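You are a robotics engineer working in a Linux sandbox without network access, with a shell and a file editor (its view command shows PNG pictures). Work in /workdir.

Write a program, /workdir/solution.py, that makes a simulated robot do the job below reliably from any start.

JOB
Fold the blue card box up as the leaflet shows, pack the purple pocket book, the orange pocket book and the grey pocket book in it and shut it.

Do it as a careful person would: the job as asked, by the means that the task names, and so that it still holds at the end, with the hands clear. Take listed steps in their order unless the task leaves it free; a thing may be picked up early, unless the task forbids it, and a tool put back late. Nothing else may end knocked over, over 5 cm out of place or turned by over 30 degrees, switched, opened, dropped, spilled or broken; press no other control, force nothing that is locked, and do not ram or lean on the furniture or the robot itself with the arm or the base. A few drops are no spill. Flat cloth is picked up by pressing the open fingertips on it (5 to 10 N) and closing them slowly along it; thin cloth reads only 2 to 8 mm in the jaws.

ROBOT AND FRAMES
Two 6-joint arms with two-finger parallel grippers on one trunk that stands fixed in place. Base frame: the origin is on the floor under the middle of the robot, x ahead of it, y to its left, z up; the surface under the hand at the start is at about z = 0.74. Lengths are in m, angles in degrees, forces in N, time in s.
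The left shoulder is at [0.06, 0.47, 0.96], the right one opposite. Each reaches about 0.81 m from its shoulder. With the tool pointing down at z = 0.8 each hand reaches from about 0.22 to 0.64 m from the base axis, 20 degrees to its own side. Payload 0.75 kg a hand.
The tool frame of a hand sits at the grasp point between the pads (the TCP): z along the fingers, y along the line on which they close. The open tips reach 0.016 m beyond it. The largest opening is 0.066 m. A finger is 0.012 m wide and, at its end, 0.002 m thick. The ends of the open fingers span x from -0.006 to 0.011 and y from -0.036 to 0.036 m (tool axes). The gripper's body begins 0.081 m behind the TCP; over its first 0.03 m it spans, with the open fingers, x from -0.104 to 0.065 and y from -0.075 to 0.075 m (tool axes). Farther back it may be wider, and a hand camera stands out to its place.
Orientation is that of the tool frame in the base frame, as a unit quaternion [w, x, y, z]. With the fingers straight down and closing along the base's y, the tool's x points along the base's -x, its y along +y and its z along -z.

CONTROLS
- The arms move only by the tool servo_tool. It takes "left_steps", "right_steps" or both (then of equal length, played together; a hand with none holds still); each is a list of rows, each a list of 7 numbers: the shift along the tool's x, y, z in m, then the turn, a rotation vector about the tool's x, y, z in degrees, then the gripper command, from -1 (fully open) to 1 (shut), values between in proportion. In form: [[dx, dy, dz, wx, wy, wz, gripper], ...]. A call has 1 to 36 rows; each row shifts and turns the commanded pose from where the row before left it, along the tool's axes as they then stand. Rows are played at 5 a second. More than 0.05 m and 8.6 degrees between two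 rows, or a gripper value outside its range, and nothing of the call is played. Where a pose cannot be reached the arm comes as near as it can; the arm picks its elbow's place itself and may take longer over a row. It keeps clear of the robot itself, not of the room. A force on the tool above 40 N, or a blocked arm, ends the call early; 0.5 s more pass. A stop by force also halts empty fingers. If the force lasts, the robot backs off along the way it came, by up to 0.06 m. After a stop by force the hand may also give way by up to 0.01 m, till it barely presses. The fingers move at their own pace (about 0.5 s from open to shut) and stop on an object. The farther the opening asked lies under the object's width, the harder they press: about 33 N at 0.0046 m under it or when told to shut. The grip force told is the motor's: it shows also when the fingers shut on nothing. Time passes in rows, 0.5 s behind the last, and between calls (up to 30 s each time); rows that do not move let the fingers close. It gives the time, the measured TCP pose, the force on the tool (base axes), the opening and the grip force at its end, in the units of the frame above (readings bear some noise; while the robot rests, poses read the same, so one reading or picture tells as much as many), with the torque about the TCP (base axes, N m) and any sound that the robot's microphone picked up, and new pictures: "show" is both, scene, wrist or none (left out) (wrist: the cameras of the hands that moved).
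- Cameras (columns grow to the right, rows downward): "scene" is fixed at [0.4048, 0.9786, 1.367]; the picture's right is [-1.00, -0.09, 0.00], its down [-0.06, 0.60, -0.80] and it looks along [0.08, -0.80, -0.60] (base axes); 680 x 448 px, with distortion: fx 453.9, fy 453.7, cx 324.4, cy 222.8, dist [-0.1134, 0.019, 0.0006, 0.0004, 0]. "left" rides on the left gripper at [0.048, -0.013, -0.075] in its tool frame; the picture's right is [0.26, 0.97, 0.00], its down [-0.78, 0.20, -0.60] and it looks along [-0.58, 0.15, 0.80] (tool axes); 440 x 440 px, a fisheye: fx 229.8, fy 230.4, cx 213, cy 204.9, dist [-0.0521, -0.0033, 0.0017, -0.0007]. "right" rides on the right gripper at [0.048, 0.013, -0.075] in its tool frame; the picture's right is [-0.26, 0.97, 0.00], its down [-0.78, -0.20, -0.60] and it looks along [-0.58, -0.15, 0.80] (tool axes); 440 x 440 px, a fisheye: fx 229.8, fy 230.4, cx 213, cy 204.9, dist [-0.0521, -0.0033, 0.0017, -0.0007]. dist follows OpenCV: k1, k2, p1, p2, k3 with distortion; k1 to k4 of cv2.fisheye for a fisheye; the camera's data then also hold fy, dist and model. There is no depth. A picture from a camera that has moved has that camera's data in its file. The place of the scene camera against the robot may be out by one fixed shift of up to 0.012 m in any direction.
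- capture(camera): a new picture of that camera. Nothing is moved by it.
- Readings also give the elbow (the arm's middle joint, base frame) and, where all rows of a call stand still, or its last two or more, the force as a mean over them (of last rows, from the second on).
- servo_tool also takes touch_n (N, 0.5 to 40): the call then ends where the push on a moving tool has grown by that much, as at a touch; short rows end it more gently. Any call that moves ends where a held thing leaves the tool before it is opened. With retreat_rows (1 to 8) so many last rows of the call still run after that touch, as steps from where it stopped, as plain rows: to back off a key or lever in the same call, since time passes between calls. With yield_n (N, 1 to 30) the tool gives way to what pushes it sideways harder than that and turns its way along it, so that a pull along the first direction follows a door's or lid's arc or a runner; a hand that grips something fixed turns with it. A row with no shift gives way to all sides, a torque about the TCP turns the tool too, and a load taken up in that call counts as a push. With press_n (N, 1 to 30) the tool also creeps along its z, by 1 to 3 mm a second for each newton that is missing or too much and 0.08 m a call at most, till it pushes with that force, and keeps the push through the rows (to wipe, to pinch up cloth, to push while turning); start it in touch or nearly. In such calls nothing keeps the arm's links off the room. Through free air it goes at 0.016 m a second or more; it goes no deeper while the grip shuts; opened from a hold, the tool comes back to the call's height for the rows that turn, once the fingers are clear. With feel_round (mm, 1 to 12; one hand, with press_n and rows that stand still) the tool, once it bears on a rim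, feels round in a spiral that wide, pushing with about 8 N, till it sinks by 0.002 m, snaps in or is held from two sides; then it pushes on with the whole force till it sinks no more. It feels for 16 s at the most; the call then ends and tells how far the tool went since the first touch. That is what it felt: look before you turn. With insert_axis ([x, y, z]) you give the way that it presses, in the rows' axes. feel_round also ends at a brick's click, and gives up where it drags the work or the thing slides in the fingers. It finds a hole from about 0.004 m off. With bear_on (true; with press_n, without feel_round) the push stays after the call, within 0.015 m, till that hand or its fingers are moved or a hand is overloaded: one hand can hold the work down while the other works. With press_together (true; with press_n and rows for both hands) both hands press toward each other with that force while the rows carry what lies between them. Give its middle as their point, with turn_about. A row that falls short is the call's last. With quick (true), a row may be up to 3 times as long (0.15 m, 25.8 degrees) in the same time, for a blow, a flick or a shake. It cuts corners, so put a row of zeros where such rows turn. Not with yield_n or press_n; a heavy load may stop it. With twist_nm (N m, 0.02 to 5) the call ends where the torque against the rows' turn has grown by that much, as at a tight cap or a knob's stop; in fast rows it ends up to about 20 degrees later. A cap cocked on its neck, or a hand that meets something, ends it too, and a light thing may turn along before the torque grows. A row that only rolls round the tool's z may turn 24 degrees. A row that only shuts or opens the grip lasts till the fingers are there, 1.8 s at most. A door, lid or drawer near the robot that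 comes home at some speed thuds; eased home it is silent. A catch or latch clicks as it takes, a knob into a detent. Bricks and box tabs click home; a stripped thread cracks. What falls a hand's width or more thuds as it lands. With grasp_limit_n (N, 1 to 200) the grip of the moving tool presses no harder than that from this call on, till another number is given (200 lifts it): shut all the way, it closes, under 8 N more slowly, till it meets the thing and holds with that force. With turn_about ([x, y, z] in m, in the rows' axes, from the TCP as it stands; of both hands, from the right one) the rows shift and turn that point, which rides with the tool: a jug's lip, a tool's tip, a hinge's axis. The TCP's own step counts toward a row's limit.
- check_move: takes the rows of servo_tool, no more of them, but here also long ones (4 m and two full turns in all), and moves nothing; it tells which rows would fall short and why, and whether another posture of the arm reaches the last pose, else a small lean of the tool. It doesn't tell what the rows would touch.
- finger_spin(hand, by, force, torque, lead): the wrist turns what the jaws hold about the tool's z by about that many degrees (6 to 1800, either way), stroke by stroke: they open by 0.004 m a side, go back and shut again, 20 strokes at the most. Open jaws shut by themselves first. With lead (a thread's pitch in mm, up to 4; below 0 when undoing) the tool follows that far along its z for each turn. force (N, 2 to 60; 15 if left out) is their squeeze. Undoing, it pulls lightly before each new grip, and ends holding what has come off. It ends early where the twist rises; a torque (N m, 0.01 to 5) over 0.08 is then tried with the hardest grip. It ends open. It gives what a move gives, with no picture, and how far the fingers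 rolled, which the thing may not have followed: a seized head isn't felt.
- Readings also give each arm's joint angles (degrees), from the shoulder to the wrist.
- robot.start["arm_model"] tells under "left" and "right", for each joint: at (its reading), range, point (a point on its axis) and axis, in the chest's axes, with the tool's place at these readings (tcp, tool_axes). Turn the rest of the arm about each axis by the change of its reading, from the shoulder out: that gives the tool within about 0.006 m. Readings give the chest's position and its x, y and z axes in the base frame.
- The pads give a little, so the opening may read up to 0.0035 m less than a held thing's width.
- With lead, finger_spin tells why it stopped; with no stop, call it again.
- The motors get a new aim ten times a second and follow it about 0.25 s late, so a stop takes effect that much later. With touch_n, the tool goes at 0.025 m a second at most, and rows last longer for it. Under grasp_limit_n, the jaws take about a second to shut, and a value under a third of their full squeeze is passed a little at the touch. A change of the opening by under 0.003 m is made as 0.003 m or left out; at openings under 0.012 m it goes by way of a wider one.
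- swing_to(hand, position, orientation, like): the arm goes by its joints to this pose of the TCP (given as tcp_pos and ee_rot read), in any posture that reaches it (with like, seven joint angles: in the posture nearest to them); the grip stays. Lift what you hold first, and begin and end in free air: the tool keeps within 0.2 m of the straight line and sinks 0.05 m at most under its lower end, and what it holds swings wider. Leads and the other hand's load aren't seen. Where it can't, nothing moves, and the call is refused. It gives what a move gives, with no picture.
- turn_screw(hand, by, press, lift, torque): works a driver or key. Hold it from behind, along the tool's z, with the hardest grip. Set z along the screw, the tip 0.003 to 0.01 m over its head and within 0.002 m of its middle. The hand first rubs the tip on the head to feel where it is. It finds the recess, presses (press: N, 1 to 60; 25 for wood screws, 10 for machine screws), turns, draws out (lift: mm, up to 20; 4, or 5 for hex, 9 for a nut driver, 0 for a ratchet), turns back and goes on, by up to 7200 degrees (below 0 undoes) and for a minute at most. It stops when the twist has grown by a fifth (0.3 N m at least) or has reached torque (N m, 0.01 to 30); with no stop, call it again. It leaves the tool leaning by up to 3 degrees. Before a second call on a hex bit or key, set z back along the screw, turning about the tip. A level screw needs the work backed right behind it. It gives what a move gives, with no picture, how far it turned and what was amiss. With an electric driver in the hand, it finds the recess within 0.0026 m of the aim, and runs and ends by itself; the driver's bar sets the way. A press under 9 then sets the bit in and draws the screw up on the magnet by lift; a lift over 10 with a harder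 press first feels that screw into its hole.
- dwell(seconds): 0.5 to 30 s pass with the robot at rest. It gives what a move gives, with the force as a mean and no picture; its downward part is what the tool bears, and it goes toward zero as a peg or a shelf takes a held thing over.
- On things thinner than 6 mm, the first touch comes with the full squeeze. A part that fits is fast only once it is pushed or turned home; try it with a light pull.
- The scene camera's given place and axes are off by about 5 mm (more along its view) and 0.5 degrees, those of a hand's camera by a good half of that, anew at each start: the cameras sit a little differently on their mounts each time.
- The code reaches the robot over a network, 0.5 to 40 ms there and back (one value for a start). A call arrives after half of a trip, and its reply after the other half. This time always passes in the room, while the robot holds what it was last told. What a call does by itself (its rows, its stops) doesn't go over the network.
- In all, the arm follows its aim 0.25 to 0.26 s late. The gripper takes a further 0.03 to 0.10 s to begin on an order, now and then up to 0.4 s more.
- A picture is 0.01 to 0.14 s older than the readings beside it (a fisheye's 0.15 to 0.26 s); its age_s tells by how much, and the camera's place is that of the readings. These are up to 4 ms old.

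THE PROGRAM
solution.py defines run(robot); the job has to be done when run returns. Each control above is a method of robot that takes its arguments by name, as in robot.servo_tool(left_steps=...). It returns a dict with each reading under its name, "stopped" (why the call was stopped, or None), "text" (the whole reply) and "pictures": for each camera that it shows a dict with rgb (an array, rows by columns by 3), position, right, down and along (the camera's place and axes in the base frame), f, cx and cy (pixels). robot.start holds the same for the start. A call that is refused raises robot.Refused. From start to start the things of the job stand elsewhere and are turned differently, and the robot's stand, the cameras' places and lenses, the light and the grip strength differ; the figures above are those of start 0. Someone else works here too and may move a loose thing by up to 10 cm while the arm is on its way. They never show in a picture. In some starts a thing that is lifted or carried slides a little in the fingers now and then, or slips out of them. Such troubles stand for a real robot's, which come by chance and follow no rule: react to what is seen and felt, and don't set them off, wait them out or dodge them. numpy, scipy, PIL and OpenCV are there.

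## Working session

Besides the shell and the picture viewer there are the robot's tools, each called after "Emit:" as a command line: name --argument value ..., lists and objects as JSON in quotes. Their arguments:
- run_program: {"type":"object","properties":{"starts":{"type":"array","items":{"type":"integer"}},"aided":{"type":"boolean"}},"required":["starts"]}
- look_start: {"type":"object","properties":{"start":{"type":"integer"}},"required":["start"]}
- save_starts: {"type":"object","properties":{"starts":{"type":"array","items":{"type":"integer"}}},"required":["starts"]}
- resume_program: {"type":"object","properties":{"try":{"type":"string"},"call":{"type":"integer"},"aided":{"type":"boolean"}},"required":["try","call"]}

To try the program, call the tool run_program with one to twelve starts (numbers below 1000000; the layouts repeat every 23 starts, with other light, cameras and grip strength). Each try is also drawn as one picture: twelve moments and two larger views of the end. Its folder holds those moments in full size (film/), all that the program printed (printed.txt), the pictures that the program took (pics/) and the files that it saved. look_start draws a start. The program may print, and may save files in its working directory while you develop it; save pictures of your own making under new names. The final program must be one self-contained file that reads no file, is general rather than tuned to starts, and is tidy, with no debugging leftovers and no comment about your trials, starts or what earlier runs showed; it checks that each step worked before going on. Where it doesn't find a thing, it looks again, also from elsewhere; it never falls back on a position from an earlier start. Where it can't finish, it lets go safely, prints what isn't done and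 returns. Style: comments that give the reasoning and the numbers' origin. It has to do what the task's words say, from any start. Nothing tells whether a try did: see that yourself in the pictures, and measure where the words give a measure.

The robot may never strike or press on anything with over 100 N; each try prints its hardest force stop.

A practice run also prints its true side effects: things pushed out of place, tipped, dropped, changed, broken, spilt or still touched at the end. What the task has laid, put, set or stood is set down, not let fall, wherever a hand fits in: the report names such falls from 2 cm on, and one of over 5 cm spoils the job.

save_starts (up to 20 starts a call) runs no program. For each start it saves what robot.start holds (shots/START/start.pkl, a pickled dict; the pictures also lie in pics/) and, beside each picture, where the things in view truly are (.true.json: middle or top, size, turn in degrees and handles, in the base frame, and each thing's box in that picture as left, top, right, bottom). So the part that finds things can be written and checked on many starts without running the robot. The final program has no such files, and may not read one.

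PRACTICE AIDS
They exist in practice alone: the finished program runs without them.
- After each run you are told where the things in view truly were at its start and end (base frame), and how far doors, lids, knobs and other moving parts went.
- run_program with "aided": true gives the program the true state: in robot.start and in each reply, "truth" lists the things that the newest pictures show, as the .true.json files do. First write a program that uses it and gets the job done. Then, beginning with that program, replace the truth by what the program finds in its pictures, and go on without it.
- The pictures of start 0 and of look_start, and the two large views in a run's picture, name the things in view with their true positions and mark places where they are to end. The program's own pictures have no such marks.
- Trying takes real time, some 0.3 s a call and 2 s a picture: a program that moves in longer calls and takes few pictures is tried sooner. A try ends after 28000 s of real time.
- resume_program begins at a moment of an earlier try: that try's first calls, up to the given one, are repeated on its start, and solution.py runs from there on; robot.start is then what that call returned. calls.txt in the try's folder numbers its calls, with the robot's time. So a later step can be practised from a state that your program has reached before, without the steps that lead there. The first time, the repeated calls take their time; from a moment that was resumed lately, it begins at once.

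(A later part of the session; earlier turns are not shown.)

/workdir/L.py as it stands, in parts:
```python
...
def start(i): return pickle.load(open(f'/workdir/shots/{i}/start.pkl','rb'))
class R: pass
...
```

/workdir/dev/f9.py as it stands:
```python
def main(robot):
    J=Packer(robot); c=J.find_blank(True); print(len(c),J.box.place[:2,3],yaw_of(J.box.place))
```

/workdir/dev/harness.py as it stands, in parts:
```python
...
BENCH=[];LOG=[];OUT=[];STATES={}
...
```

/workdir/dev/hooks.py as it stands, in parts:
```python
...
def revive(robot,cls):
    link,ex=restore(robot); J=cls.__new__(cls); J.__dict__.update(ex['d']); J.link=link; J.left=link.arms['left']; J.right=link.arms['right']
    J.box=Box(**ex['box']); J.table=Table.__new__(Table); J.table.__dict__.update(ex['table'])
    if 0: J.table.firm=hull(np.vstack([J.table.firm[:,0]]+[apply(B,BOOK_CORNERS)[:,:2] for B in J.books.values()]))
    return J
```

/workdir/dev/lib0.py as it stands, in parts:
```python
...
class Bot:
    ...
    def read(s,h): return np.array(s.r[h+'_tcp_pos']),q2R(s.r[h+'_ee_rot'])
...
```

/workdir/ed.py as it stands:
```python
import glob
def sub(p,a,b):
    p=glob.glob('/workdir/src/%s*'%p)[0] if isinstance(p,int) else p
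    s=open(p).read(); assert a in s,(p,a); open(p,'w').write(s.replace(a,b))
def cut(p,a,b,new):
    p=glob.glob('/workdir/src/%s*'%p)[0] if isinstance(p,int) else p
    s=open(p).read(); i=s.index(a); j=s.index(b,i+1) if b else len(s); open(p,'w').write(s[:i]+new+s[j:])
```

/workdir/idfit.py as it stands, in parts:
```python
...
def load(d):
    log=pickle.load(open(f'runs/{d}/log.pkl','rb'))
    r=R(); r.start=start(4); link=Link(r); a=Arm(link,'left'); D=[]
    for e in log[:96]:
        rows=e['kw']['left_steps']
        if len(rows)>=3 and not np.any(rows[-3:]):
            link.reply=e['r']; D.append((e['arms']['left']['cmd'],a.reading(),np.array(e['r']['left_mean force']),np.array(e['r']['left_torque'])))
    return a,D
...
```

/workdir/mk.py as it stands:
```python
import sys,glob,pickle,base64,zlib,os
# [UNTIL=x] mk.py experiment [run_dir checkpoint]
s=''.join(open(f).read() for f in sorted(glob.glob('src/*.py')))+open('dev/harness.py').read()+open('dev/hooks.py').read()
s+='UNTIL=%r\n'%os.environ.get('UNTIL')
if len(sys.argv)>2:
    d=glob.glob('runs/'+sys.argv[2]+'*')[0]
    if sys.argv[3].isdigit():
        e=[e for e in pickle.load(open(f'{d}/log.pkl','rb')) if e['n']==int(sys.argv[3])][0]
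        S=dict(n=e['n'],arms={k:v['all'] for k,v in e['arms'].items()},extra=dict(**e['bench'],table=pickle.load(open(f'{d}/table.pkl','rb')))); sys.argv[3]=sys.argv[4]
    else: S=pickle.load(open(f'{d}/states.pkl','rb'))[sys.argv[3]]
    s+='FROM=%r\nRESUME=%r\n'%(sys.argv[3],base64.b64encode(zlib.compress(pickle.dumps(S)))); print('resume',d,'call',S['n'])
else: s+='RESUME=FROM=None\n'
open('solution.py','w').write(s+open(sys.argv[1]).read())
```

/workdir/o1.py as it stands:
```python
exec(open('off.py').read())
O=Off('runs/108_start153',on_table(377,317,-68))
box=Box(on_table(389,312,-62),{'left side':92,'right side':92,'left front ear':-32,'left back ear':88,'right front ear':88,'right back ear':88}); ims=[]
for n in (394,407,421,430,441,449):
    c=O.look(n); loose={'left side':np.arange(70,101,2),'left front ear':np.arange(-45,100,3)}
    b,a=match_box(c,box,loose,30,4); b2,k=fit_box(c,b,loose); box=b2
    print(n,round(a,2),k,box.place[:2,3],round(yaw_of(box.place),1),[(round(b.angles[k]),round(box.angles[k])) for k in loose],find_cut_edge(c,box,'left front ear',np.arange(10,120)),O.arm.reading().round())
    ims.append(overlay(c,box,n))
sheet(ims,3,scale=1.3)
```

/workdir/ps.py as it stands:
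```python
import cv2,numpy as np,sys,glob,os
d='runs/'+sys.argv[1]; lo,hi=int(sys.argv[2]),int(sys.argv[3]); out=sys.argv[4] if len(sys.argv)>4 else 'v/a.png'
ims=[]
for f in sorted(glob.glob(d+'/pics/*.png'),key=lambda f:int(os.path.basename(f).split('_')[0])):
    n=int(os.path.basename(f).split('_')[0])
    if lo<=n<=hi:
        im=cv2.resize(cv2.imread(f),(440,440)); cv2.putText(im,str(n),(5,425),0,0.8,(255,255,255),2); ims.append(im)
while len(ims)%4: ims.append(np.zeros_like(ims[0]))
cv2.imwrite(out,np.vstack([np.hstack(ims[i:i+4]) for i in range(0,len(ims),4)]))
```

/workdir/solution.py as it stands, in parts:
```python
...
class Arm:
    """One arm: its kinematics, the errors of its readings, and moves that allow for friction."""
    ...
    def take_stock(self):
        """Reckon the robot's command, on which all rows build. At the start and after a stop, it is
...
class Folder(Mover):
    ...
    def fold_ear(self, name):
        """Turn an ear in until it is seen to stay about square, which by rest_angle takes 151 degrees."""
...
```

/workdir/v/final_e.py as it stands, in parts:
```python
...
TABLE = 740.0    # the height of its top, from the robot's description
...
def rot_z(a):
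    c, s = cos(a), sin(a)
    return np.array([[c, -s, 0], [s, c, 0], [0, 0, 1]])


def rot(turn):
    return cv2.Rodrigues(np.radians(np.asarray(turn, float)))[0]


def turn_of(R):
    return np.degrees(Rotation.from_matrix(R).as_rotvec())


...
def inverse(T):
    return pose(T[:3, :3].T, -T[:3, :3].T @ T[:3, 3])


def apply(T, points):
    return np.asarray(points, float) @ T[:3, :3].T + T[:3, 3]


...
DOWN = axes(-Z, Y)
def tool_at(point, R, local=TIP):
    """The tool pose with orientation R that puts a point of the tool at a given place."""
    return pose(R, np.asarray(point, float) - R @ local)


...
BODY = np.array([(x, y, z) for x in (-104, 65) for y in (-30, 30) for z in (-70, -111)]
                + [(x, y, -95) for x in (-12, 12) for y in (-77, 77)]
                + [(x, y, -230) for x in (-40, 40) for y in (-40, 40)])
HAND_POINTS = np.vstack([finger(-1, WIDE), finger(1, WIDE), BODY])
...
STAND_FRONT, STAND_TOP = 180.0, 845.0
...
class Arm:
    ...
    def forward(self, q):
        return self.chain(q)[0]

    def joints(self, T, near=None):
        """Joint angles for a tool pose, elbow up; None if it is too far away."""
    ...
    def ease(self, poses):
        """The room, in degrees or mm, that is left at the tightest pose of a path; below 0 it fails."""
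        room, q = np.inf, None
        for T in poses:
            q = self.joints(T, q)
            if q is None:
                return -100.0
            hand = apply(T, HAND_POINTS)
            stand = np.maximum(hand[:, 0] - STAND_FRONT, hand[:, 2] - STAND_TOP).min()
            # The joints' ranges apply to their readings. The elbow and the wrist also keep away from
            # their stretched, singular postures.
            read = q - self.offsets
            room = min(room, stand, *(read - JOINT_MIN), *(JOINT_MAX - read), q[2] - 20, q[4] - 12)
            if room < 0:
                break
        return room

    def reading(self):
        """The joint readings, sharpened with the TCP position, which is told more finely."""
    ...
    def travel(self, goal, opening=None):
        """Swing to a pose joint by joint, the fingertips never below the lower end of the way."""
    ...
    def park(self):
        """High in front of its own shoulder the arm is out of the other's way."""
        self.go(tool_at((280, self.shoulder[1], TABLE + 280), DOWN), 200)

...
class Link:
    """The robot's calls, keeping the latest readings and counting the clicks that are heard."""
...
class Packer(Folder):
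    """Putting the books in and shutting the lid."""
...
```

```bash
cd /workdir && cat >> off.py <<'E'
def make(O,box,main,**d):
    "dev solution that resumes a clean run from an offline calibration"
    i=int(O.d.split('start')[-1]); T=pickle.load(open('v/tables2.pkl','rb')); table,_,books=next(v for k,v in T.items() if k%23==i%23)
    O.link.reply=dict(O.link.robot.start); right=Arm(O.link,'right')
    S=dict(n=0,arms={a.name:{k:v for k,v in a.__dict__.items() if k!='link'} for a in (O.arm,right)},extra=dict(d={**dict(books=dict(books),aboard={},locked=False),**d},box=dict(box.__dict__),table=table))
    s=''.join(open(f).read() for f in sorted(glob.glob('src/*.py')))+open('dev/harness.py').read()+open('dev/hooks.py').read()
    s+='RESUME=%r\n'%base64.b64encode(zlib.compress(pickle.dumps(S)))
    s+='def main(robot):\n    J=revive(robot,Packer); BENCH.append(J); J.left.take_stock(); J.right.take_stock()\n'+main
    open('solution.py','w').write(s)
E
cat >> o1.py <<'E'
make(O,box,'    J.fold_ear("left front ear")\n')
E
python3 o1.py | tail -1
```

```text
449 0.99 105 [388.52 311.15] -61.9 [(92, 92), (-39, -36)] 99 [  32.  -11.  124.   -0.   67. -156.]
```

Emit:
resume_program --try "108_start153" --call 384 --aided true

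```text
start 153: the program ran to its end; ended at 721 s after 55 calls; force stops 0; side effects: none; picture: runs/110_start153/film.png
truly, at the start (base frame, m): blue card box middle [0.377, 0.317, 0.741], turned -68.0 degrees; purple pocket book middle [0.536, -0.058, 0.748], turned -52.0 degrees; blue card box inside top [0.378, 0.318, 0.743], turned -68.0 degrees; orange pocket book middle [0.344, -0.131, 0.748], turned -32.0 degrees; grey pocket book middle [0.377, 0.072, 0.748], turned -61.0 degrees; letter i block middle [0.295, -0.025, 0.752], turned -82.0 degrees; blue card box back wall middle [0.459, 0.35, 0.741], turned to -0.0 degrees (shut 90.0, open 0.0); blue card box front wall middle [0.295, 0.284, 0.741], turned to -0.0 degrees (shut 90.0, open 0.0); blue card box left side middle [0.328, 0.439, 0.741], turned to 0.0 degrees (shut 90.0, open 0.0); blue card box lid middle [0.536, 0.381, 0.741], turned to -0.0 degrees (shut 90.0, open 0.0); blue card box left back ear middle [0.41, 0.471, 0.741], turned to 0.0 degrees (shut 90.0, open 0.0); blue card box right side middle [0.425, 0.196, 0.741], turned to 0.0 degrees (shut 90.0, open 0.0); blue card box right back ear middle [0.507, 0.228, 0.741], turned to 0.0 degrees (shut 90.0, open 0.0); letter r block middle [0.534, -0.177, 0.752], turned -89.0 degrees; blue card box wall top middle [0.269, 0.274, 0.741], turned to -0.0 degrees (shut 90.0, open 0.0); blue card box right front ear middle [0.342, 0.163, 0.741], turned to -0.0 degrees (shut 90.0, open 0.0)
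truly, at the end (base frame, m): blue card box middle [0.389, 0.312, 0.742], turned -62.0 degrees; purple pocket book middle [0.536, -0.058, 0.748], turned -52.0 degrees; blue card box inside top [0.39, 0.313, 0.743], turned -62.0 degrees; orange pocket book middle [0.344, -0.131, 0.748], turned -32.0 degrees; grey pocket book middle [0.377, 0.072, 0.748], turned -61.0 degrees; blue card box left front ear middle [0.256, 0.38, 0.766], turned to -36.4 degrees (shut 90.0, open 0.0); blue card box left side middle [0.339, 0.405, 0.766], turned to 92.1 degrees (shut 90.0, open 0.0); blue card box front wall middle [0.311, 0.27, 0.742], turned to 0.7 degrees (shut 90.0, open 0.0); blue card box wall top middle [0.287, 0.257, 0.742], turned to 0.0 degrees (shut 90.0, open 0.0); blue card box inner wall middle [0.263, 0.244, 0.742], turned to -0.0 degrees (shut 90.0, open 0.0); blue card box left back ear middle [0.406, 0.41, 0.764], turned to 88.3 degrees (shut 90.0, open 0.0); blue card box right front ear middle [0.371, 0.215, 0.765], turned to 87.3 degrees (shut 90.0, open 0.0); blue card box back wall middle [0.467, 0.354, 0.742], turned to -0.0 degrees (shut 90.0, open 0.0); blue card box right side middle [0.439, 0.219, 0.766], turned to 91.9 degrees (shut 90.0, open 0.0); blue card box right back ear middle [0.48, 0.272, 0.765], turned to 88.1 degrees (shut 90.0, open 0.0); blue card box left lid wing middle [0.485, 0.5, 0.742], turned to 0.2 degrees (shut 90.0, open 0.0)
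truly, parts that move: blue card box back wall turns from 90 (shut) to 0 (open) degrees: -0 at the start, -0.6 to 1.8 on the way, -0 at the end; blue card box front wall turns from 90 (shut) to 0 (open) degrees: -0 at the start, -0 to 1.8 on the way, 0.7 at the end; blue card box left side turns from 90 (shut) to 0 (open) degrees: 0 at the start, 0 to 157.7 on the way, 92.1 at the end; blue card box lid turns from 90 (shut) to 0 (open) degrees: -0 at the start, -0.1 to 0.3 on the way, -0 at the end; blue card box left back ear turns from 90 (shut) to 0 (open) degrees: 0 at the start, -68.5 to 150.2 on the way, 88.3 at the end; blue card box right side turns from 90 (shut) to 0 (open) degrees: 0 at the start, 0 to 158.4 on the way, 91.9 at the end; blue card box right back ear turns from 90 (shut) to 0 (open) degrees: 0 at the start, -70.4 to 151 on the way, 88.1 at the end; blue card box wall top turns from 90 (shut) to 0 (open) degrees: -0 at the start, -0 to -0 on the way, 0 at the end
EXC
```

```bash
cd /workdir && cp v/final_e.py solution.py; d=$(ls -d runs/* | tail -1); echo $d; cut -c1-220 $d/out.txt
```

```text
runs/110_start153
#2 see 0.98 111 err [-1.  -0.6] -0.2  LS=92.1 RS=91.9 LFE=-36.4 RFE=87.3 LBE=88.3 RBE=88.1 FW=0.7 | box [0.389, 0.312, 0.742] -62 tilt 0
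#7 the left arm fell short of a pose
#14 see 0.99 111 err [-1.2 -0.9] -0.3  LS=92.1 RS=91.9 LFE=-36.4 RFE=87.3 LBE=88.3 RBE=88.1 FW=0.7 | box [0.389, 0.312, 0.742] -62 tilt 0
#17 the left arm fell short of a pose
#24 see 0.98 110 err [-1.2 -0.5] -0.2  LS=92.1 RS=91.9 LFE=-36.4 RFE=87.3 LBE=88.3 RBE=88.1 FW=0.7 | box [0.389, 0.312, 0.742] -62 tilt 0
#28 the left arm fell short of a pose
#35 see 0.99 100 err [-0.9 -0.8] -0.2  LS=92.1 RS=91.9 LFE=-36.4 RFE=87.3 LBE=88.3 RBE=88.1 FW=0.7 | box [0.389, 0.312, 0.742] -62 tilt 0
#41 the left arm fell short of a pose
#47 see 0.98 120 err [-1.1 -0.5] -0.3  LS=92.1 RS=91.9 LFE=-36.4 RFE=87.3 LBE=88.3 RBE=88.1 FW=0.7 | box [0.389, 0.312, 0.742] -62 tilt 0
#52 the left arm fell short of a pose
#55 Traceback (most recent call last):
  File "solution.py", line 2412, in run
    try: main(robot)
         ~~~~^^^^^^^
  File "solution.py", line 2467, in main
    J.fold_ear("left front ear")
    ~~~~~~~~~~^^^^^^^^^^^^^^^^^^
  File "solution.py", line 1957, in fold_ear
    raise Failed("the %s does not stay folded" % name)
<run_path>.Failed: the left front ear does not stay folded
```

```bash
cd /workdir && python3 - <<'E'
exec(open('L.py').read())
LOG=pickle.load(open('runs/110_start153/log.pkl','rb'))
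for e in LOG:
    if 'out of reach' in e['r']['text']:
        print(e['n'],e['r']['text'] if e['n']<20 else e['r']['text'].split('\n')[0])
        a=Arm.__new__(Arm); a.__dict__.update(e['arms']['left']['all']); a.link=R(); a.link.reply=e['r']
        print('sent',a.sent[:3,3],a.sent[:3,0],a.command); T=a.forward(a.reading()); print(apply(T,BODY).round())
print(STAND_FRONT,STAND_TOP)
# all earlier cases
for f in sorted(glob.glob('runs/*/out.txt')):
    if 'fell short' in open(f).read(): print(f)
E
grep -n "STAND" src/*.py; grep -ln check_move dev/*.py
```

```text
7 clock: 672.7
left_tcp_pos: [0.24, 0.3833, 0.8103]
left_ee_rot: [-0.002, 0.998, -0.068, 0.001]
left_contact_force: [1.9, 0.5, 1.8]
left_torque: [-0.03, 0.08, 0.06]
left_opening: 0.0296
left_grasp_force: 0.0
left_joint angles: [26.1, -3.9, 0.0, 151.5, -0.7, 32.3, -161.2]
left_elbow: [0.095, 0.453, 1.263]
left hand out of reach, approached as far as the arm can: row 1 (row 1: the arm would meet the robot's body; short by 0.008 m and 1.0 degrees)
right_tcp_pos: [0.278, -0.4737, 1.0344]
right_ee_rot: [-0.011, -0.039, 0.999, -0.009]
right_contact_force: [1.4, -0.2, 0.7]
right_torque: [0.0, 0.06, 0.01]
right_opening: 0.066
right_grasp_force: 0.1
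right_joint angles: [0.0, -25.8, 0.0, 120.0, -1.1, 87.1, -4.4]
right_elbow: [-0.017, -0.4699, 1.256]
left joints allow a turn about the tool's z of: [0.0, -320.0]
chest position: [0.0001, -0.0001, 0.9598]
chest axes: [[1.0, 0.0, 0.0], [0.0, 1.0, 0.0], [0.0, 0.0, 1.0]]
sent [238.23 385.63 787.84] [ 0.99 -0.14 -0.  ] [  25.34    1.65  152.79   -0.     25.69 -162.59]
[[ 141.  427.  880.]
 [ 141.  427.  921.]
 [ 133.  367.  880.]
 [ 132.  367.  921.]
 [ 308.  404.  881.]
 [ 308.  403.  922.]
 [ 300.  344.  880.]
 [ 300.  344.  921.]
 [ 238.  461.  906.]
 [ 217.  308.  905.]
 [ 262.  457.  906.]
 [ 241.  305.  905.]
 [ 205.  427. 1040.]
 [ 194.  348. 1040.]
 [ 284.  416. 1041.]
 [ 273.  337. 1040.]]
17 clock: 683.4
left_tcp_pos: [0.2429, 0.3864, 0.8122]
left_ee_rot: [0.0, 0.997, -0.082, 0.005]
left_contact_force: [1.5, 0.2, 3.4]
left_torque: [0.08, 0.17, -0.04]
left_opening: 0.0296
left_grasp_force: 0.1
left_joint angles: [24.7, -4.5, 0.0, 151.6, -0.3, 32.3, -164.5]
left_elbow: [0.093, 0.4552, 1.2641]
left hand out of reach, approached as far as the arm can: row 1 (row 1: the arm would meet the robot's body; short by 0.004 m and 1.0 degrees)
right_tcp_pos: [0.278, -0.4737, 1.0344]
right_ee_rot: [-0.011, -0.039, 0.999, -0.009]
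right_contact_force: [-0.3, -0.1, 0.3]
right_torque: [-0.01, 0.08, 0.03]
right_opening: 0.066
right_grasp_force: 0.1
right_joint angles: [0.0, -25.8, 0.0, 120.0, -1.1, 87.1, -4.4]
right_elbow: [-0.017, -0.4699, 1.256]
left joints allow a turn about the tool's z of: [10.0, -330.0]
chest position: [0.0001, -0.0001, 0.9598]
chest axes: [[1.0, 0.0, 0.0], [0.0, 1.0, 0.0], [0.0, 0.0, 1.0]]
sent [236.02 387.64 809.28] [ 0.98 -0.17 -0.01] [  25.33   -4.04  152.08   -0.44   32.75 -164.29]
[[ 144.  433.  881.]
 [ 144.  433.  922.]
 [ 135.  374.  881.]
 [ 134.  374.  922.]
 [ 311.  405.  883.]
 [ 311.  406.  924.]
 [ 301.  346.  883.]
 [ 301.  346.  924.]
 [ 243.  465.  907.]
 [ 217.  313.  907.]
 [ 266.  461.  907.]
 [ 241.  309.  907.]
 [ 207.  433. 1042.]
 [ 194.  354. 1042.]
 [ 286.  420. 1043.]
 [ 273.  341. 1043.]]
28 clock: 694.4
sent [236.63 385.66 786.51] [ 0.99 -0.15 -0.01] [  25.66    1.98  152.87   -0.32   25.62 -162.57]
[[ 142.  429.  881.]
 [ 142.  429.  922.]
 [ 133.  370.  881.]
 [ 133.  370.  922.]
 [ 309.  405.  882.]
 [ 309.  405.  923.]
 [ 300.  345.  882.]
 [ 300.  345.  923.]
 [ 240.  462.  906.]
 [ 217.  310.  906.]
 [ 263.  459.  906.]
 [ 241.  307.  906.]
 [ 206.  430. 1041.]
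 [ 194.  351. 1041.]
 [ 285.  418. 1041.]
 [ 273.  339. 1042.]]
41 clock: 707.1
sent [235.45 384.29 785.83] [ 0.99 -0.15 -0.01] [  26.26    2.16  152.89   -0.47   25.56 -162.  ]
[[ 141.  429.  881.]
 [ 141.  429.  922.]
 [ 132.  370.  881.]
 [ 132.  370.  922.]
 [ 308.  404.  881.]
 [ 308.  404.  922.]
 [ 299.  345.  881.]
 [ 299.  345.  922.]
 [ 239.  462.  906.]
 [ 216.  310.  906.]
 [ 263.  459.  906.]
 [ 240.  306.  906.]
 [ 205.  430. 1041.]
 [ 194.  351. 1041.]
 [ 284.  418. 1041.]
 [ 273.  339. 1041.]]
52 clock: 718.2
sent [236.05 385.41 784.63] [ 0.99 -0.14 -0.01] [  25.65    2.6   152.77    0.04   25.44 -162.4 ]
[[ 142.  428.  879.]
 [ 142.  428.  919.]
 [ 134.  368.  878.]
 [ 134.  368.  919.]
 [ 310.  404.  879.]
 [ 309.  404.  920.]
 [ 301.  345.  879.]
 [ 301.  344.  920.]
 [ 240.  461.  904.]
 [ 218.  309.  904.]
 [ 264.  458.  904.]
 [ 242.  305.  904.]
 [ 206.  428. 1039.]
 [ 195.  349. 1039.]
 [ 285.  417. 1039.]
 [ 274.  338. 1039.]]
180.0 845.0
runs/080_start21/out.txt
runs/083_start11/out.txt
runs/102_start107/out.txt
runs/110_start153/out.txt
src/20_arm.py:51:STAND_FRONT, STAND_TOP = 180.0, 845.0
src/20_arm.py:128:            stand = np.maximum(hand[:, 0] - STAND_FRONT, hand[:, 2] - STAND_TOP).min()
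src/65_move.py:272:            return vec(points[:, 0].min() - STAND_FRONT + 10, self.borne(place) - 5, *(rooms(points) - 12 + slack))
```

```bash
cd /workdir && python3 - <<'E'
import pickle
for d in ('080_start21','083_start11','102_start107'):
    for e in pickle.load(open(f'runs/{d}/log.pkl','rb')):
        for l in e['r']['text'].split('\n'):
            if 'out of reach' in l: print(d,e['n'],e['r']['left_tcp_pos'],l[:220])
E
cat > dev/x3.py <<'E'
def main(robot):
    J=Packer(robot); BENCH.append(J); J.right.park(); J.left.park(); arm=J.left; res=[]; g=np.random.default_rng(0)
    def row(A,B):
        s=inverse(A)@B; return [float(v) for v in (*s[:3,3]/1000,*turn_of(s[:3,:3]),-1)]
    for spin0 in (150,-150,90,0):
        arm.travel(tool_at((400,400,TABLE+200),rot_z(spin0*0.85-12)@DOWN))
        for k in range(60 if abs(spin0)>100 else 20):
            az=g.uniform(-60,20); h=g.choice([2,30,60,100,170,220]); spin=np.clip(spin0+g.uniform(-35,35),-170,170); lean=g.choice([0,0,g.uniform(0,45)]); side=g.choice([0,g.uniform(-20,20)])
            Rr=rot_z(az)@rot((side,-lean,0))@rot_z(spin)@DOWN
            P=[tool_at((arm.shoulder*(1,1,0))+rot_z(az)@X*r+Z*(TABLE+h),Rr) for r in np.arange(560,100,-5)]
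            ok=[arm.ease([T])>0 for T in P]
            if not any(ok): continue
            last=max(i for i,o in enumerate(ok) if o); first=last
            while first>0 and ok[first-1] and last-first<28: first-=1
            P=P[first:last+1]; q0=arm.reading(); q1=arm.joints(P[0])
            way=[arm.sent]+[arm.forward(q0+(q1-q0)*u) for u in (.25,.5,.75)]+P
            try: t=robot.check_move(left_steps=[row(a,b) for a,b in zip(way,way[1:])])['text']
            except robot.Refused as e: t='REFUSED '+str(e)
            res.append(((az,h,spin,lean,side),P,t))
    pickle.dump(res,open('res.pkl','wb'))
E
python3 mk.py dev/x3.py
```

```text
080_start21 423 [0.2843, 0.4698, 1.0366] right hand out of reach, approached as far as the arm can: row 1 (row 1: the arm would meet the robot's body; short by 0.01 m and 1.0 degrees)
080_start21 425 [0.2843, 0.4698, 1.0366] right hand out of reach, approached as far as the arm can: row 2 (row 2: the arm would meet the robot's body; short by 0.011 m and 0.0 degrees)
083_start11 69 [0.2477, 0.381, 0.7693] left hand out of reach, approached as far as the arm can: row 6 (row 6: the arm would meet the robot's body; short by 0.004 m and 0.0 degrees)
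083_start11 73 [0.2487, 0.3831, 0.7682] left hand out of reach, approached as far as the arm can: row 6 (row 6: the arm would meet the robot's body; short by 0.005 m and 0.0 degrees)
083_start11 83 [0.2476, 0.3805, 0.7677] left hand out of reach, approached as far as the arm can: row 1 (row 1: the arm would meet the robot's body; short by 0.004 m and 1.0 degrees)
083_start11 87 [0.2446, 0.3825, 0.791] left hand out of reach, approached as far as the arm can: row 4 (row 4: the arm would meet the robot's body; short by 0.003 m and 0.0 degrees)
083_start11 91 [0.2438, 0.3862, 0.7919] left hand out of reach, approached as far as the arm can: row 4 (row 4: the arm would meet the robot's body; short by 0.004 m and 0.0 degrees)
083_start11 95 [0.2432, 0.3867, 0.7916] left hand out of reach, approached as far as the arm can: row 4 (row 4: the arm would meet the robot's body; short by 0.004 m and 0.0 degrees)
102_start107 42 [0.2834, 0.4713, 1.0362] right hand out of reach, approached as far as the arm can: row 6 (row 6: joint 6 at its end (1 is at the shoulder); short by 0.013 m and 0.0 degrees)
```

Emit:
run_program --starts '[153]' --aided true

```text
start 153: the program ran to its end; ended at 34 s after 163 calls; force stops 0; side effects: none; picture: runs/111_start153/film.png
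truly, at the start (base frame, m): blue card box middle [0.377, 0.317, 0.741], turned -68.0 degrees; purple pocket book middle [0.536, -0.058, 0.748], turned -52.0 degrees; blue card box inside top [0.378, 0.318, 0.743], turned -68.0 degrees; orange pocket book middle [0.344, -0.131, 0.748], turned -32.0 degrees; grey pocket book middle [0.377, 0.072, 0.748], turned -61.0 degrees; letter i block middle [0.295, -0.025, 0.752], turned -82.0 degrees; blue card box back wall middle [0.459, 0.35, 0.741], turned to -0.0 degrees (shut 90.0, open 0.0); blue card box front wall middle [0.295, 0.284, 0.741], turned to -0.0 degrees (shut 90.0, open 0.0); blue card box left side middle [0.328, 0.439, 0.741], turned to 0.0 degrees (shut 90.0, open 0.0); blue card box lid middle [0.536, 0.381, 0.741], turned to -0.0 degrees (shut 90.0, open 0.0); blue card box left back ear middle [0.41, 0.471, 0.741], turned to 0.0 degrees (shut 90.0, open 0.0); blue card box right side middle [0.425, 0.196, 0.741], turned to 0.0 degrees (shut 90.0, open 0.0); blue card box right back ear middle [0.507, 0.228, 0.741], turned to 0.0 degrees (shut 90.0, open 0.0); letter r block middle [0.534, -0.177, 0.752], turned -89.0 degrees; blue card box wall top middle [0.269, 0.274, 0.741], turned to -0.0 degrees (shut 90.0, open 0.0); blue card box right front ear middle [0.342, 0.163, 0.741], turned to -0.0 degrees (shut 90.0, open 0.0)
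truly, at the end (base frame, m): blue card box middle [0.377, 0.317, 0.741], turned -68.0 degrees; purple pocket book middle [0.536, -0.058, 0.748], turned -52.0 degrees; blue card box inside top [0.378, 0.318, 0.743], turned -68.0 degrees; orange pocket book middle [0.344, -0.131, 0.748], turned -32.0 degrees; grey pocket book middle [0.377, 0.072, 0.748], turned -61.0 degrees; blue card box left back ear middle [0.41, 0.471, 0.741], turned to 0.0 degrees (shut 90.0, open 0.0); blue card box back wall middle [0.459, 0.35, 0.741], turned to -0.0 degrees (shut 90.0, open 0.0); blue card box left side middle [0.328, 0.439, 0.741], turned to 0.0 degrees (shut 90.0, open 0.0); blue card box left lid wing middle [0.494, 0.493, 0.741], turned to 0.0 degrees (shut 90.0, open 0.0); blue card box lid middle [0.536, 0.381, 0.741], turned to -0.0 degrees (shut 90.0, open 0.0); blue card box front wall middle [0.295, 0.284, 0.741], turned to -0.0 degrees (shut 90.0, open 0.0); blue card box left front ear middle [0.245, 0.405, 0.741], turned to -0.0 degrees (shut 90.0, open 0.0); blue card box wall top middle [0.269, 0.274, 0.741], turned to -0.0 degrees (shut 90.0, open 0.0); blue card box right back ear middle [0.507, 0.228, 0.741], turned to 0.0 degrees (shut 90.0, open 0.0); blue card box right side middle [0.425, 0.196, 0.741], turned to 0.0 degrees (shut 90.0, open 0.0); blue card box lid flap middle [0.609, 0.41, 0.741], turned to 0.0 degrees (shut 90.0, open 0.0)
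truly, parts that move: blue card box back wall turns from 90 (shut) to 0 (open) degrees: -0 at the start, -0 to -0 on the way, -0 at the end; blue card box front wall turns from 90 (shut) to 0 (open) degrees: -0 at the start, -0 to -0 on the way, -0 at the end; blue card box left side turns from 90 (shut) to 0 (open) degrees: 0 at the start, 0 to 0 on the way, 0 at the end; blue card box lid turns from 90 (shut) to 0 (open) degrees: -0 at the start, -0 to -0 on the way, -0 at the end; blue card box left back ear turns from 90 (shut) to 0 (open) degrees: 0 at the start, 0 to 0 on the way, 0 at the end; blue card box right side turns from 90 (shut) to 0 (open) degrees: 0 at the start, 0 to 0 on the way, 0 at the end; blue card box right back ear turns from 90 (shut) to 0 (open) degrees: 0 at the start, 0 to 0 on the way, 0 at the end; blue card box wall top turns from 90 (shut) to 0 (open) degrees: -0 at the start, -0 to -0 on the way, -0 at the end
```

```bash
cd /workdir && cp v/final_e.py solution.py; d=$(ls -d runs/* | tail -1); echo $d; cat $d/out.txt; python3 - <<E
import pickle,numpy as np
res=pickle.load(open('$d/res.pkl','rb')); print(len(res))
for p,P,t in res[:10]: print(np.round(p),len(P),t[:400])
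E
```

```text
runs/111_start153

155
[ -9. 100. 118.   0.  13.] 29 left hand would fall short: row 32 (row 32: the arm would meet the robot's body; short by 0.004 m and 0.0 degrees; no clear posture reaches the last pose from here; it does with the tool turned by [-13.0, 7.0, 1.0] degrees about the base axes)
[-11. 220. 166.   0.  13.] 11 every row is in reach
[-60.  60. 117.  33.   0.] 7 every row is in reach
[-17. 220. 136.   0.   0.] 29 every row is in reach
[ -6. 100. 158.   0.  20.] 29 every row is in reach
[ -5. 220. 161.  31.   0.] 29 left hand would fall short: row 27, 28, 29, 30, 31, 32 (row 27: the arm would meet the robot's body; short by 0.003 m and 0.0 degrees; no clear posture reaches the last pose from here; it does with the tool turned by [-4.0, 14.0, -3.0] degrees about the base axes)
[ -2. 220. 137.   0.   0.] 29 every row is in reach
[-31. 220. 155.  14.  -6.] 29 every row is in reach
[-29.  30. 131.  28.   0.] 13 every row is in reach
[  3. 170. 132.   0.   0.] 29 left hand would fall short: row 32 (row 32: the arm would meet the robot's body; short by 0.004 m and 0.0 degrees; no clear posture reaches the last pose from here; it does with the tool turned by [-15.0, 0.0, 0.0] degrees about the base axes)
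```

```bash
cd /workdir && cat > o2.py <<'E'
exec(open('L.py').read())
res=pickle.load(open('runs/111_start153/res.pkl','rb'))
r=R(); r.start=start(153); arm=Arm(Link(r),'left'); rows=[]
def rad(T): 
    h=apply(T,HAND_POINTS); d=np.hypot(*(h-arm.shoulder)[:,:2].T); k=d.argmin(); return d[k],h[k,2],k
for p,P,t in res:
    m=re.search(r'\(row (\d+): ([^;]*)',t)
    if m:
        k=int(m[1])-4
        if k<0: print('early',np.round(p),t[:100]); continue
        T=P[k]; q=arm.joints(T); rows.append((1,*p,len(P)-k,*rad(T),*q[1:5],arm.ease([T]),'body' in m[2]))
    elif 'every' in t:
        T=P[-1]; q=arm.joints(T); rows.append((0,*p,0,*rad(T),*q[1:5],arm.ease([T]),0))
    else: print(t)
rows=np.array(rows); np.set_printoptions(threshold=99999,precision=0)
print('bad az h spin lean side nshort rad z k q1 q2 q3 q4 ease body')
b=rows[rows[:,0]==1]; print(b[np.argsort(-b[:,7])].astype(int))
g=rows[rows[:,0]==0]; print(g[np.argsort(g[:,7])][:10].astype(int))
E
python3 o2.py
```

```text
bad az h spin lean side nshort rad z k q1 q2 q3 q4 ease body
[[   1   -3    2  154   37   12    1  113  896   53   24  159 -148   42    0    1]
 [   1  -39   30 -170    0  -12    2  104  852   40    5  149   24   29    6    1]
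 [   1   -6  100  170   33   14   24  103 1029   52  -11  159  -82   23    8    1]
 [   1  -14   30 -157   44  -13    1  101  933   53   21  161  146   49    2    1]
 [   1    4   30  149    0    0    6   97  856   42    2  152    0   25   11    1]
 [   1    0   30  142    0    0    3   96  856   42    0  154    0   24   11    1]
 [   1    2  100  144   33   17   15   96  896   43  -13  161  -78   28   16    1]
 [   1  -10   30 -142    0    3    3   95  853   40    0  155   -8   24    6    1]
 [   1  -13   30 -147    0  -15    8   94  901   41    5  151   29   31    5    1]
 [   1   -1   60   94    0    0    1   92  911   49  -10  156    0   33    3    1]
 [   1    6   60  115    0    0    1   90  897   37  -10  157    0   33    3    1]
 [   1   -1   60   65    0    0    1   89  897   39  -10  156    0   33    3    1]
 [   1    8   30 -166    0    5    9   89  856   40    2  152  -11   25    6    1]
 [   1  -13   30  157    0    0    3   86  856   42    1  153    0   24   11    1]
 [   1   -9  100  117    0   12    1   85  932   37  -20  154  -15   49    1    1]
 [   1  -32  100 -163   24    4   15   82  909   41  -21  160  -22   18    6    1]
 [   1   14  100  119    0    0    1   81  937   37  -22  155    0   47    4    1]
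 [   1    6   60 -143    0    8    1   79  879   40  -10  157  -14   35    4    1]
 [   1   10   60 -142    0    0    1   74  886   40  -11  158    0   33    0    1]
 [   1   -7  100  -22   21  -19    7   71 1045   54  -24  163   43   42   14    1]
 [   1   -4   60  -29   17    0    3   69 1020   54  -15  165    0   13    1    1]
 [   1    6  100 -139    0   -2    1   68  969   41  -24  156    3   47    2    1]
 [   1    8  100   87   37   18    8   50 1014   53  -17  168  -83   34    9    1]
 [   1    0  100  170    0    8    4   46  924   42  -24  157  -10   49    3    1]
 [   1  -33  170  127    0    0    3   43 1007   37  -45  152    0   73   25    1]
 [   1    1  100 -170    0    0    4   41  926   40  -25  157    0   48    5    1]
 [   1    4  100  170    0    0    4   41  926   42  -25  157    0   48    5    1]
 [   1    2  170  131    0    0    1   41 1007   37  -48  153    0   75   24    1]
 [   1  -24  100 -163    0    6    2   40  925   40  -24  157   -7   48    5    1]
 [   1  -48  170 -165   32   15   20   40 1087   52  -44  161  -41   51   16    1]
 [   1   -3  100 -170    0    6    4   40  927   40  -24  157   -8   48   18    1]
 [   1  -26  170  109    0    2    4   39 1006   37  -44  151   -2   72   26    1]
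 [   1  -27  100   27   38   -4    5   36  997   55  -34  175   78   14    2    1]
 [   1  -23  170   57    2    0    3   35 1002   39  -48  153    0   71   24    1]
 [   1  -10  100  165    0    0    1   34  926   42  -26  158    0   48    0    1]
 [   1   12  100  155    0    1    1   34  967   43  -28  159   -1   49    2    1]
 [   1  -44  170  140    4    5    2   33 1032   43  -52  154   -6   73   21    1]
 [   1  -28  220 -170   39  -18   19   24 1130   53  -53  157   44   67   20    1]
 [   1  -45  220 -122   43    0    1   23 1176   55  -83  161  -37   80   16    1]
 [   1  -12  170 -170   14    0   10   16 1006   41  -50  155    0   61    5    1]
 [   1   19  100  147   34    0    5   10 1012   53  -42  175    2   13    1    1]
 [   1   11  170 -170    0  -16    1   10 1045   43  -43  153   14   79   20    1]
 [   1   -5  220  160   30    0    6    7  977   42  -73  155    0   66   16    1]]
[[   0  -31  220 -132   12    0    0    6 1188   52  -63  148    0   82   29    0]
 [   0  -41  220  123   12    2    0    6 1187   53  -63  149   -3   82   28    0]
 [   0    3  170  170    0  -10    0    7  997   42  -46  153   10   77   24    0]
 [   0  -32  220 -168    0    0    0   10 1046   40  -51  144    0   86    4    0]
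 [   0  -23  170  170    0    0    0   12  996   42  -49  153    0   75    5    0]
 [   0  -24  220  170    0    0    0   12 1046   42  -51  144    0   86    5    0]
 [   0  -54  220  170    0    0    0   12 1046   42  -51  144    0   86    5    0]
 [   0   11  220 -170    0    0    0   12 1046   40  -51  144    0   86    5    0]
 [   0  -35  220  170    0    0    0   12 1046   42  -51  144    0   86    4    0]
 [   0   18  220  170    0   15    0   13 1095   41  -47  144  -13   90   15    0]]
```

```bash
cd /workdir && PYTHONPATH=. python3 - <<'E'
from ed import *
sub(20,'''            # The joints' ranges apply to their readings.''','''            # By check_move, the hand meets its own arm's foot only this near it and with the elbow folded this far.
            foot = max(np.hypot(*(hand - self.shoulder).T[:2]).min() - 113, 148 - q[2])
            # The joints' ranges apply to their readings.''')
sub(20,"room = min(room, stand, *(read","room = min(room, stand, foot, *(read")
E
python3 ps.py 108_start154 520 730; python3 ps.py 108_start154 830 1130 v/b.png
```

```text
(no output)
```

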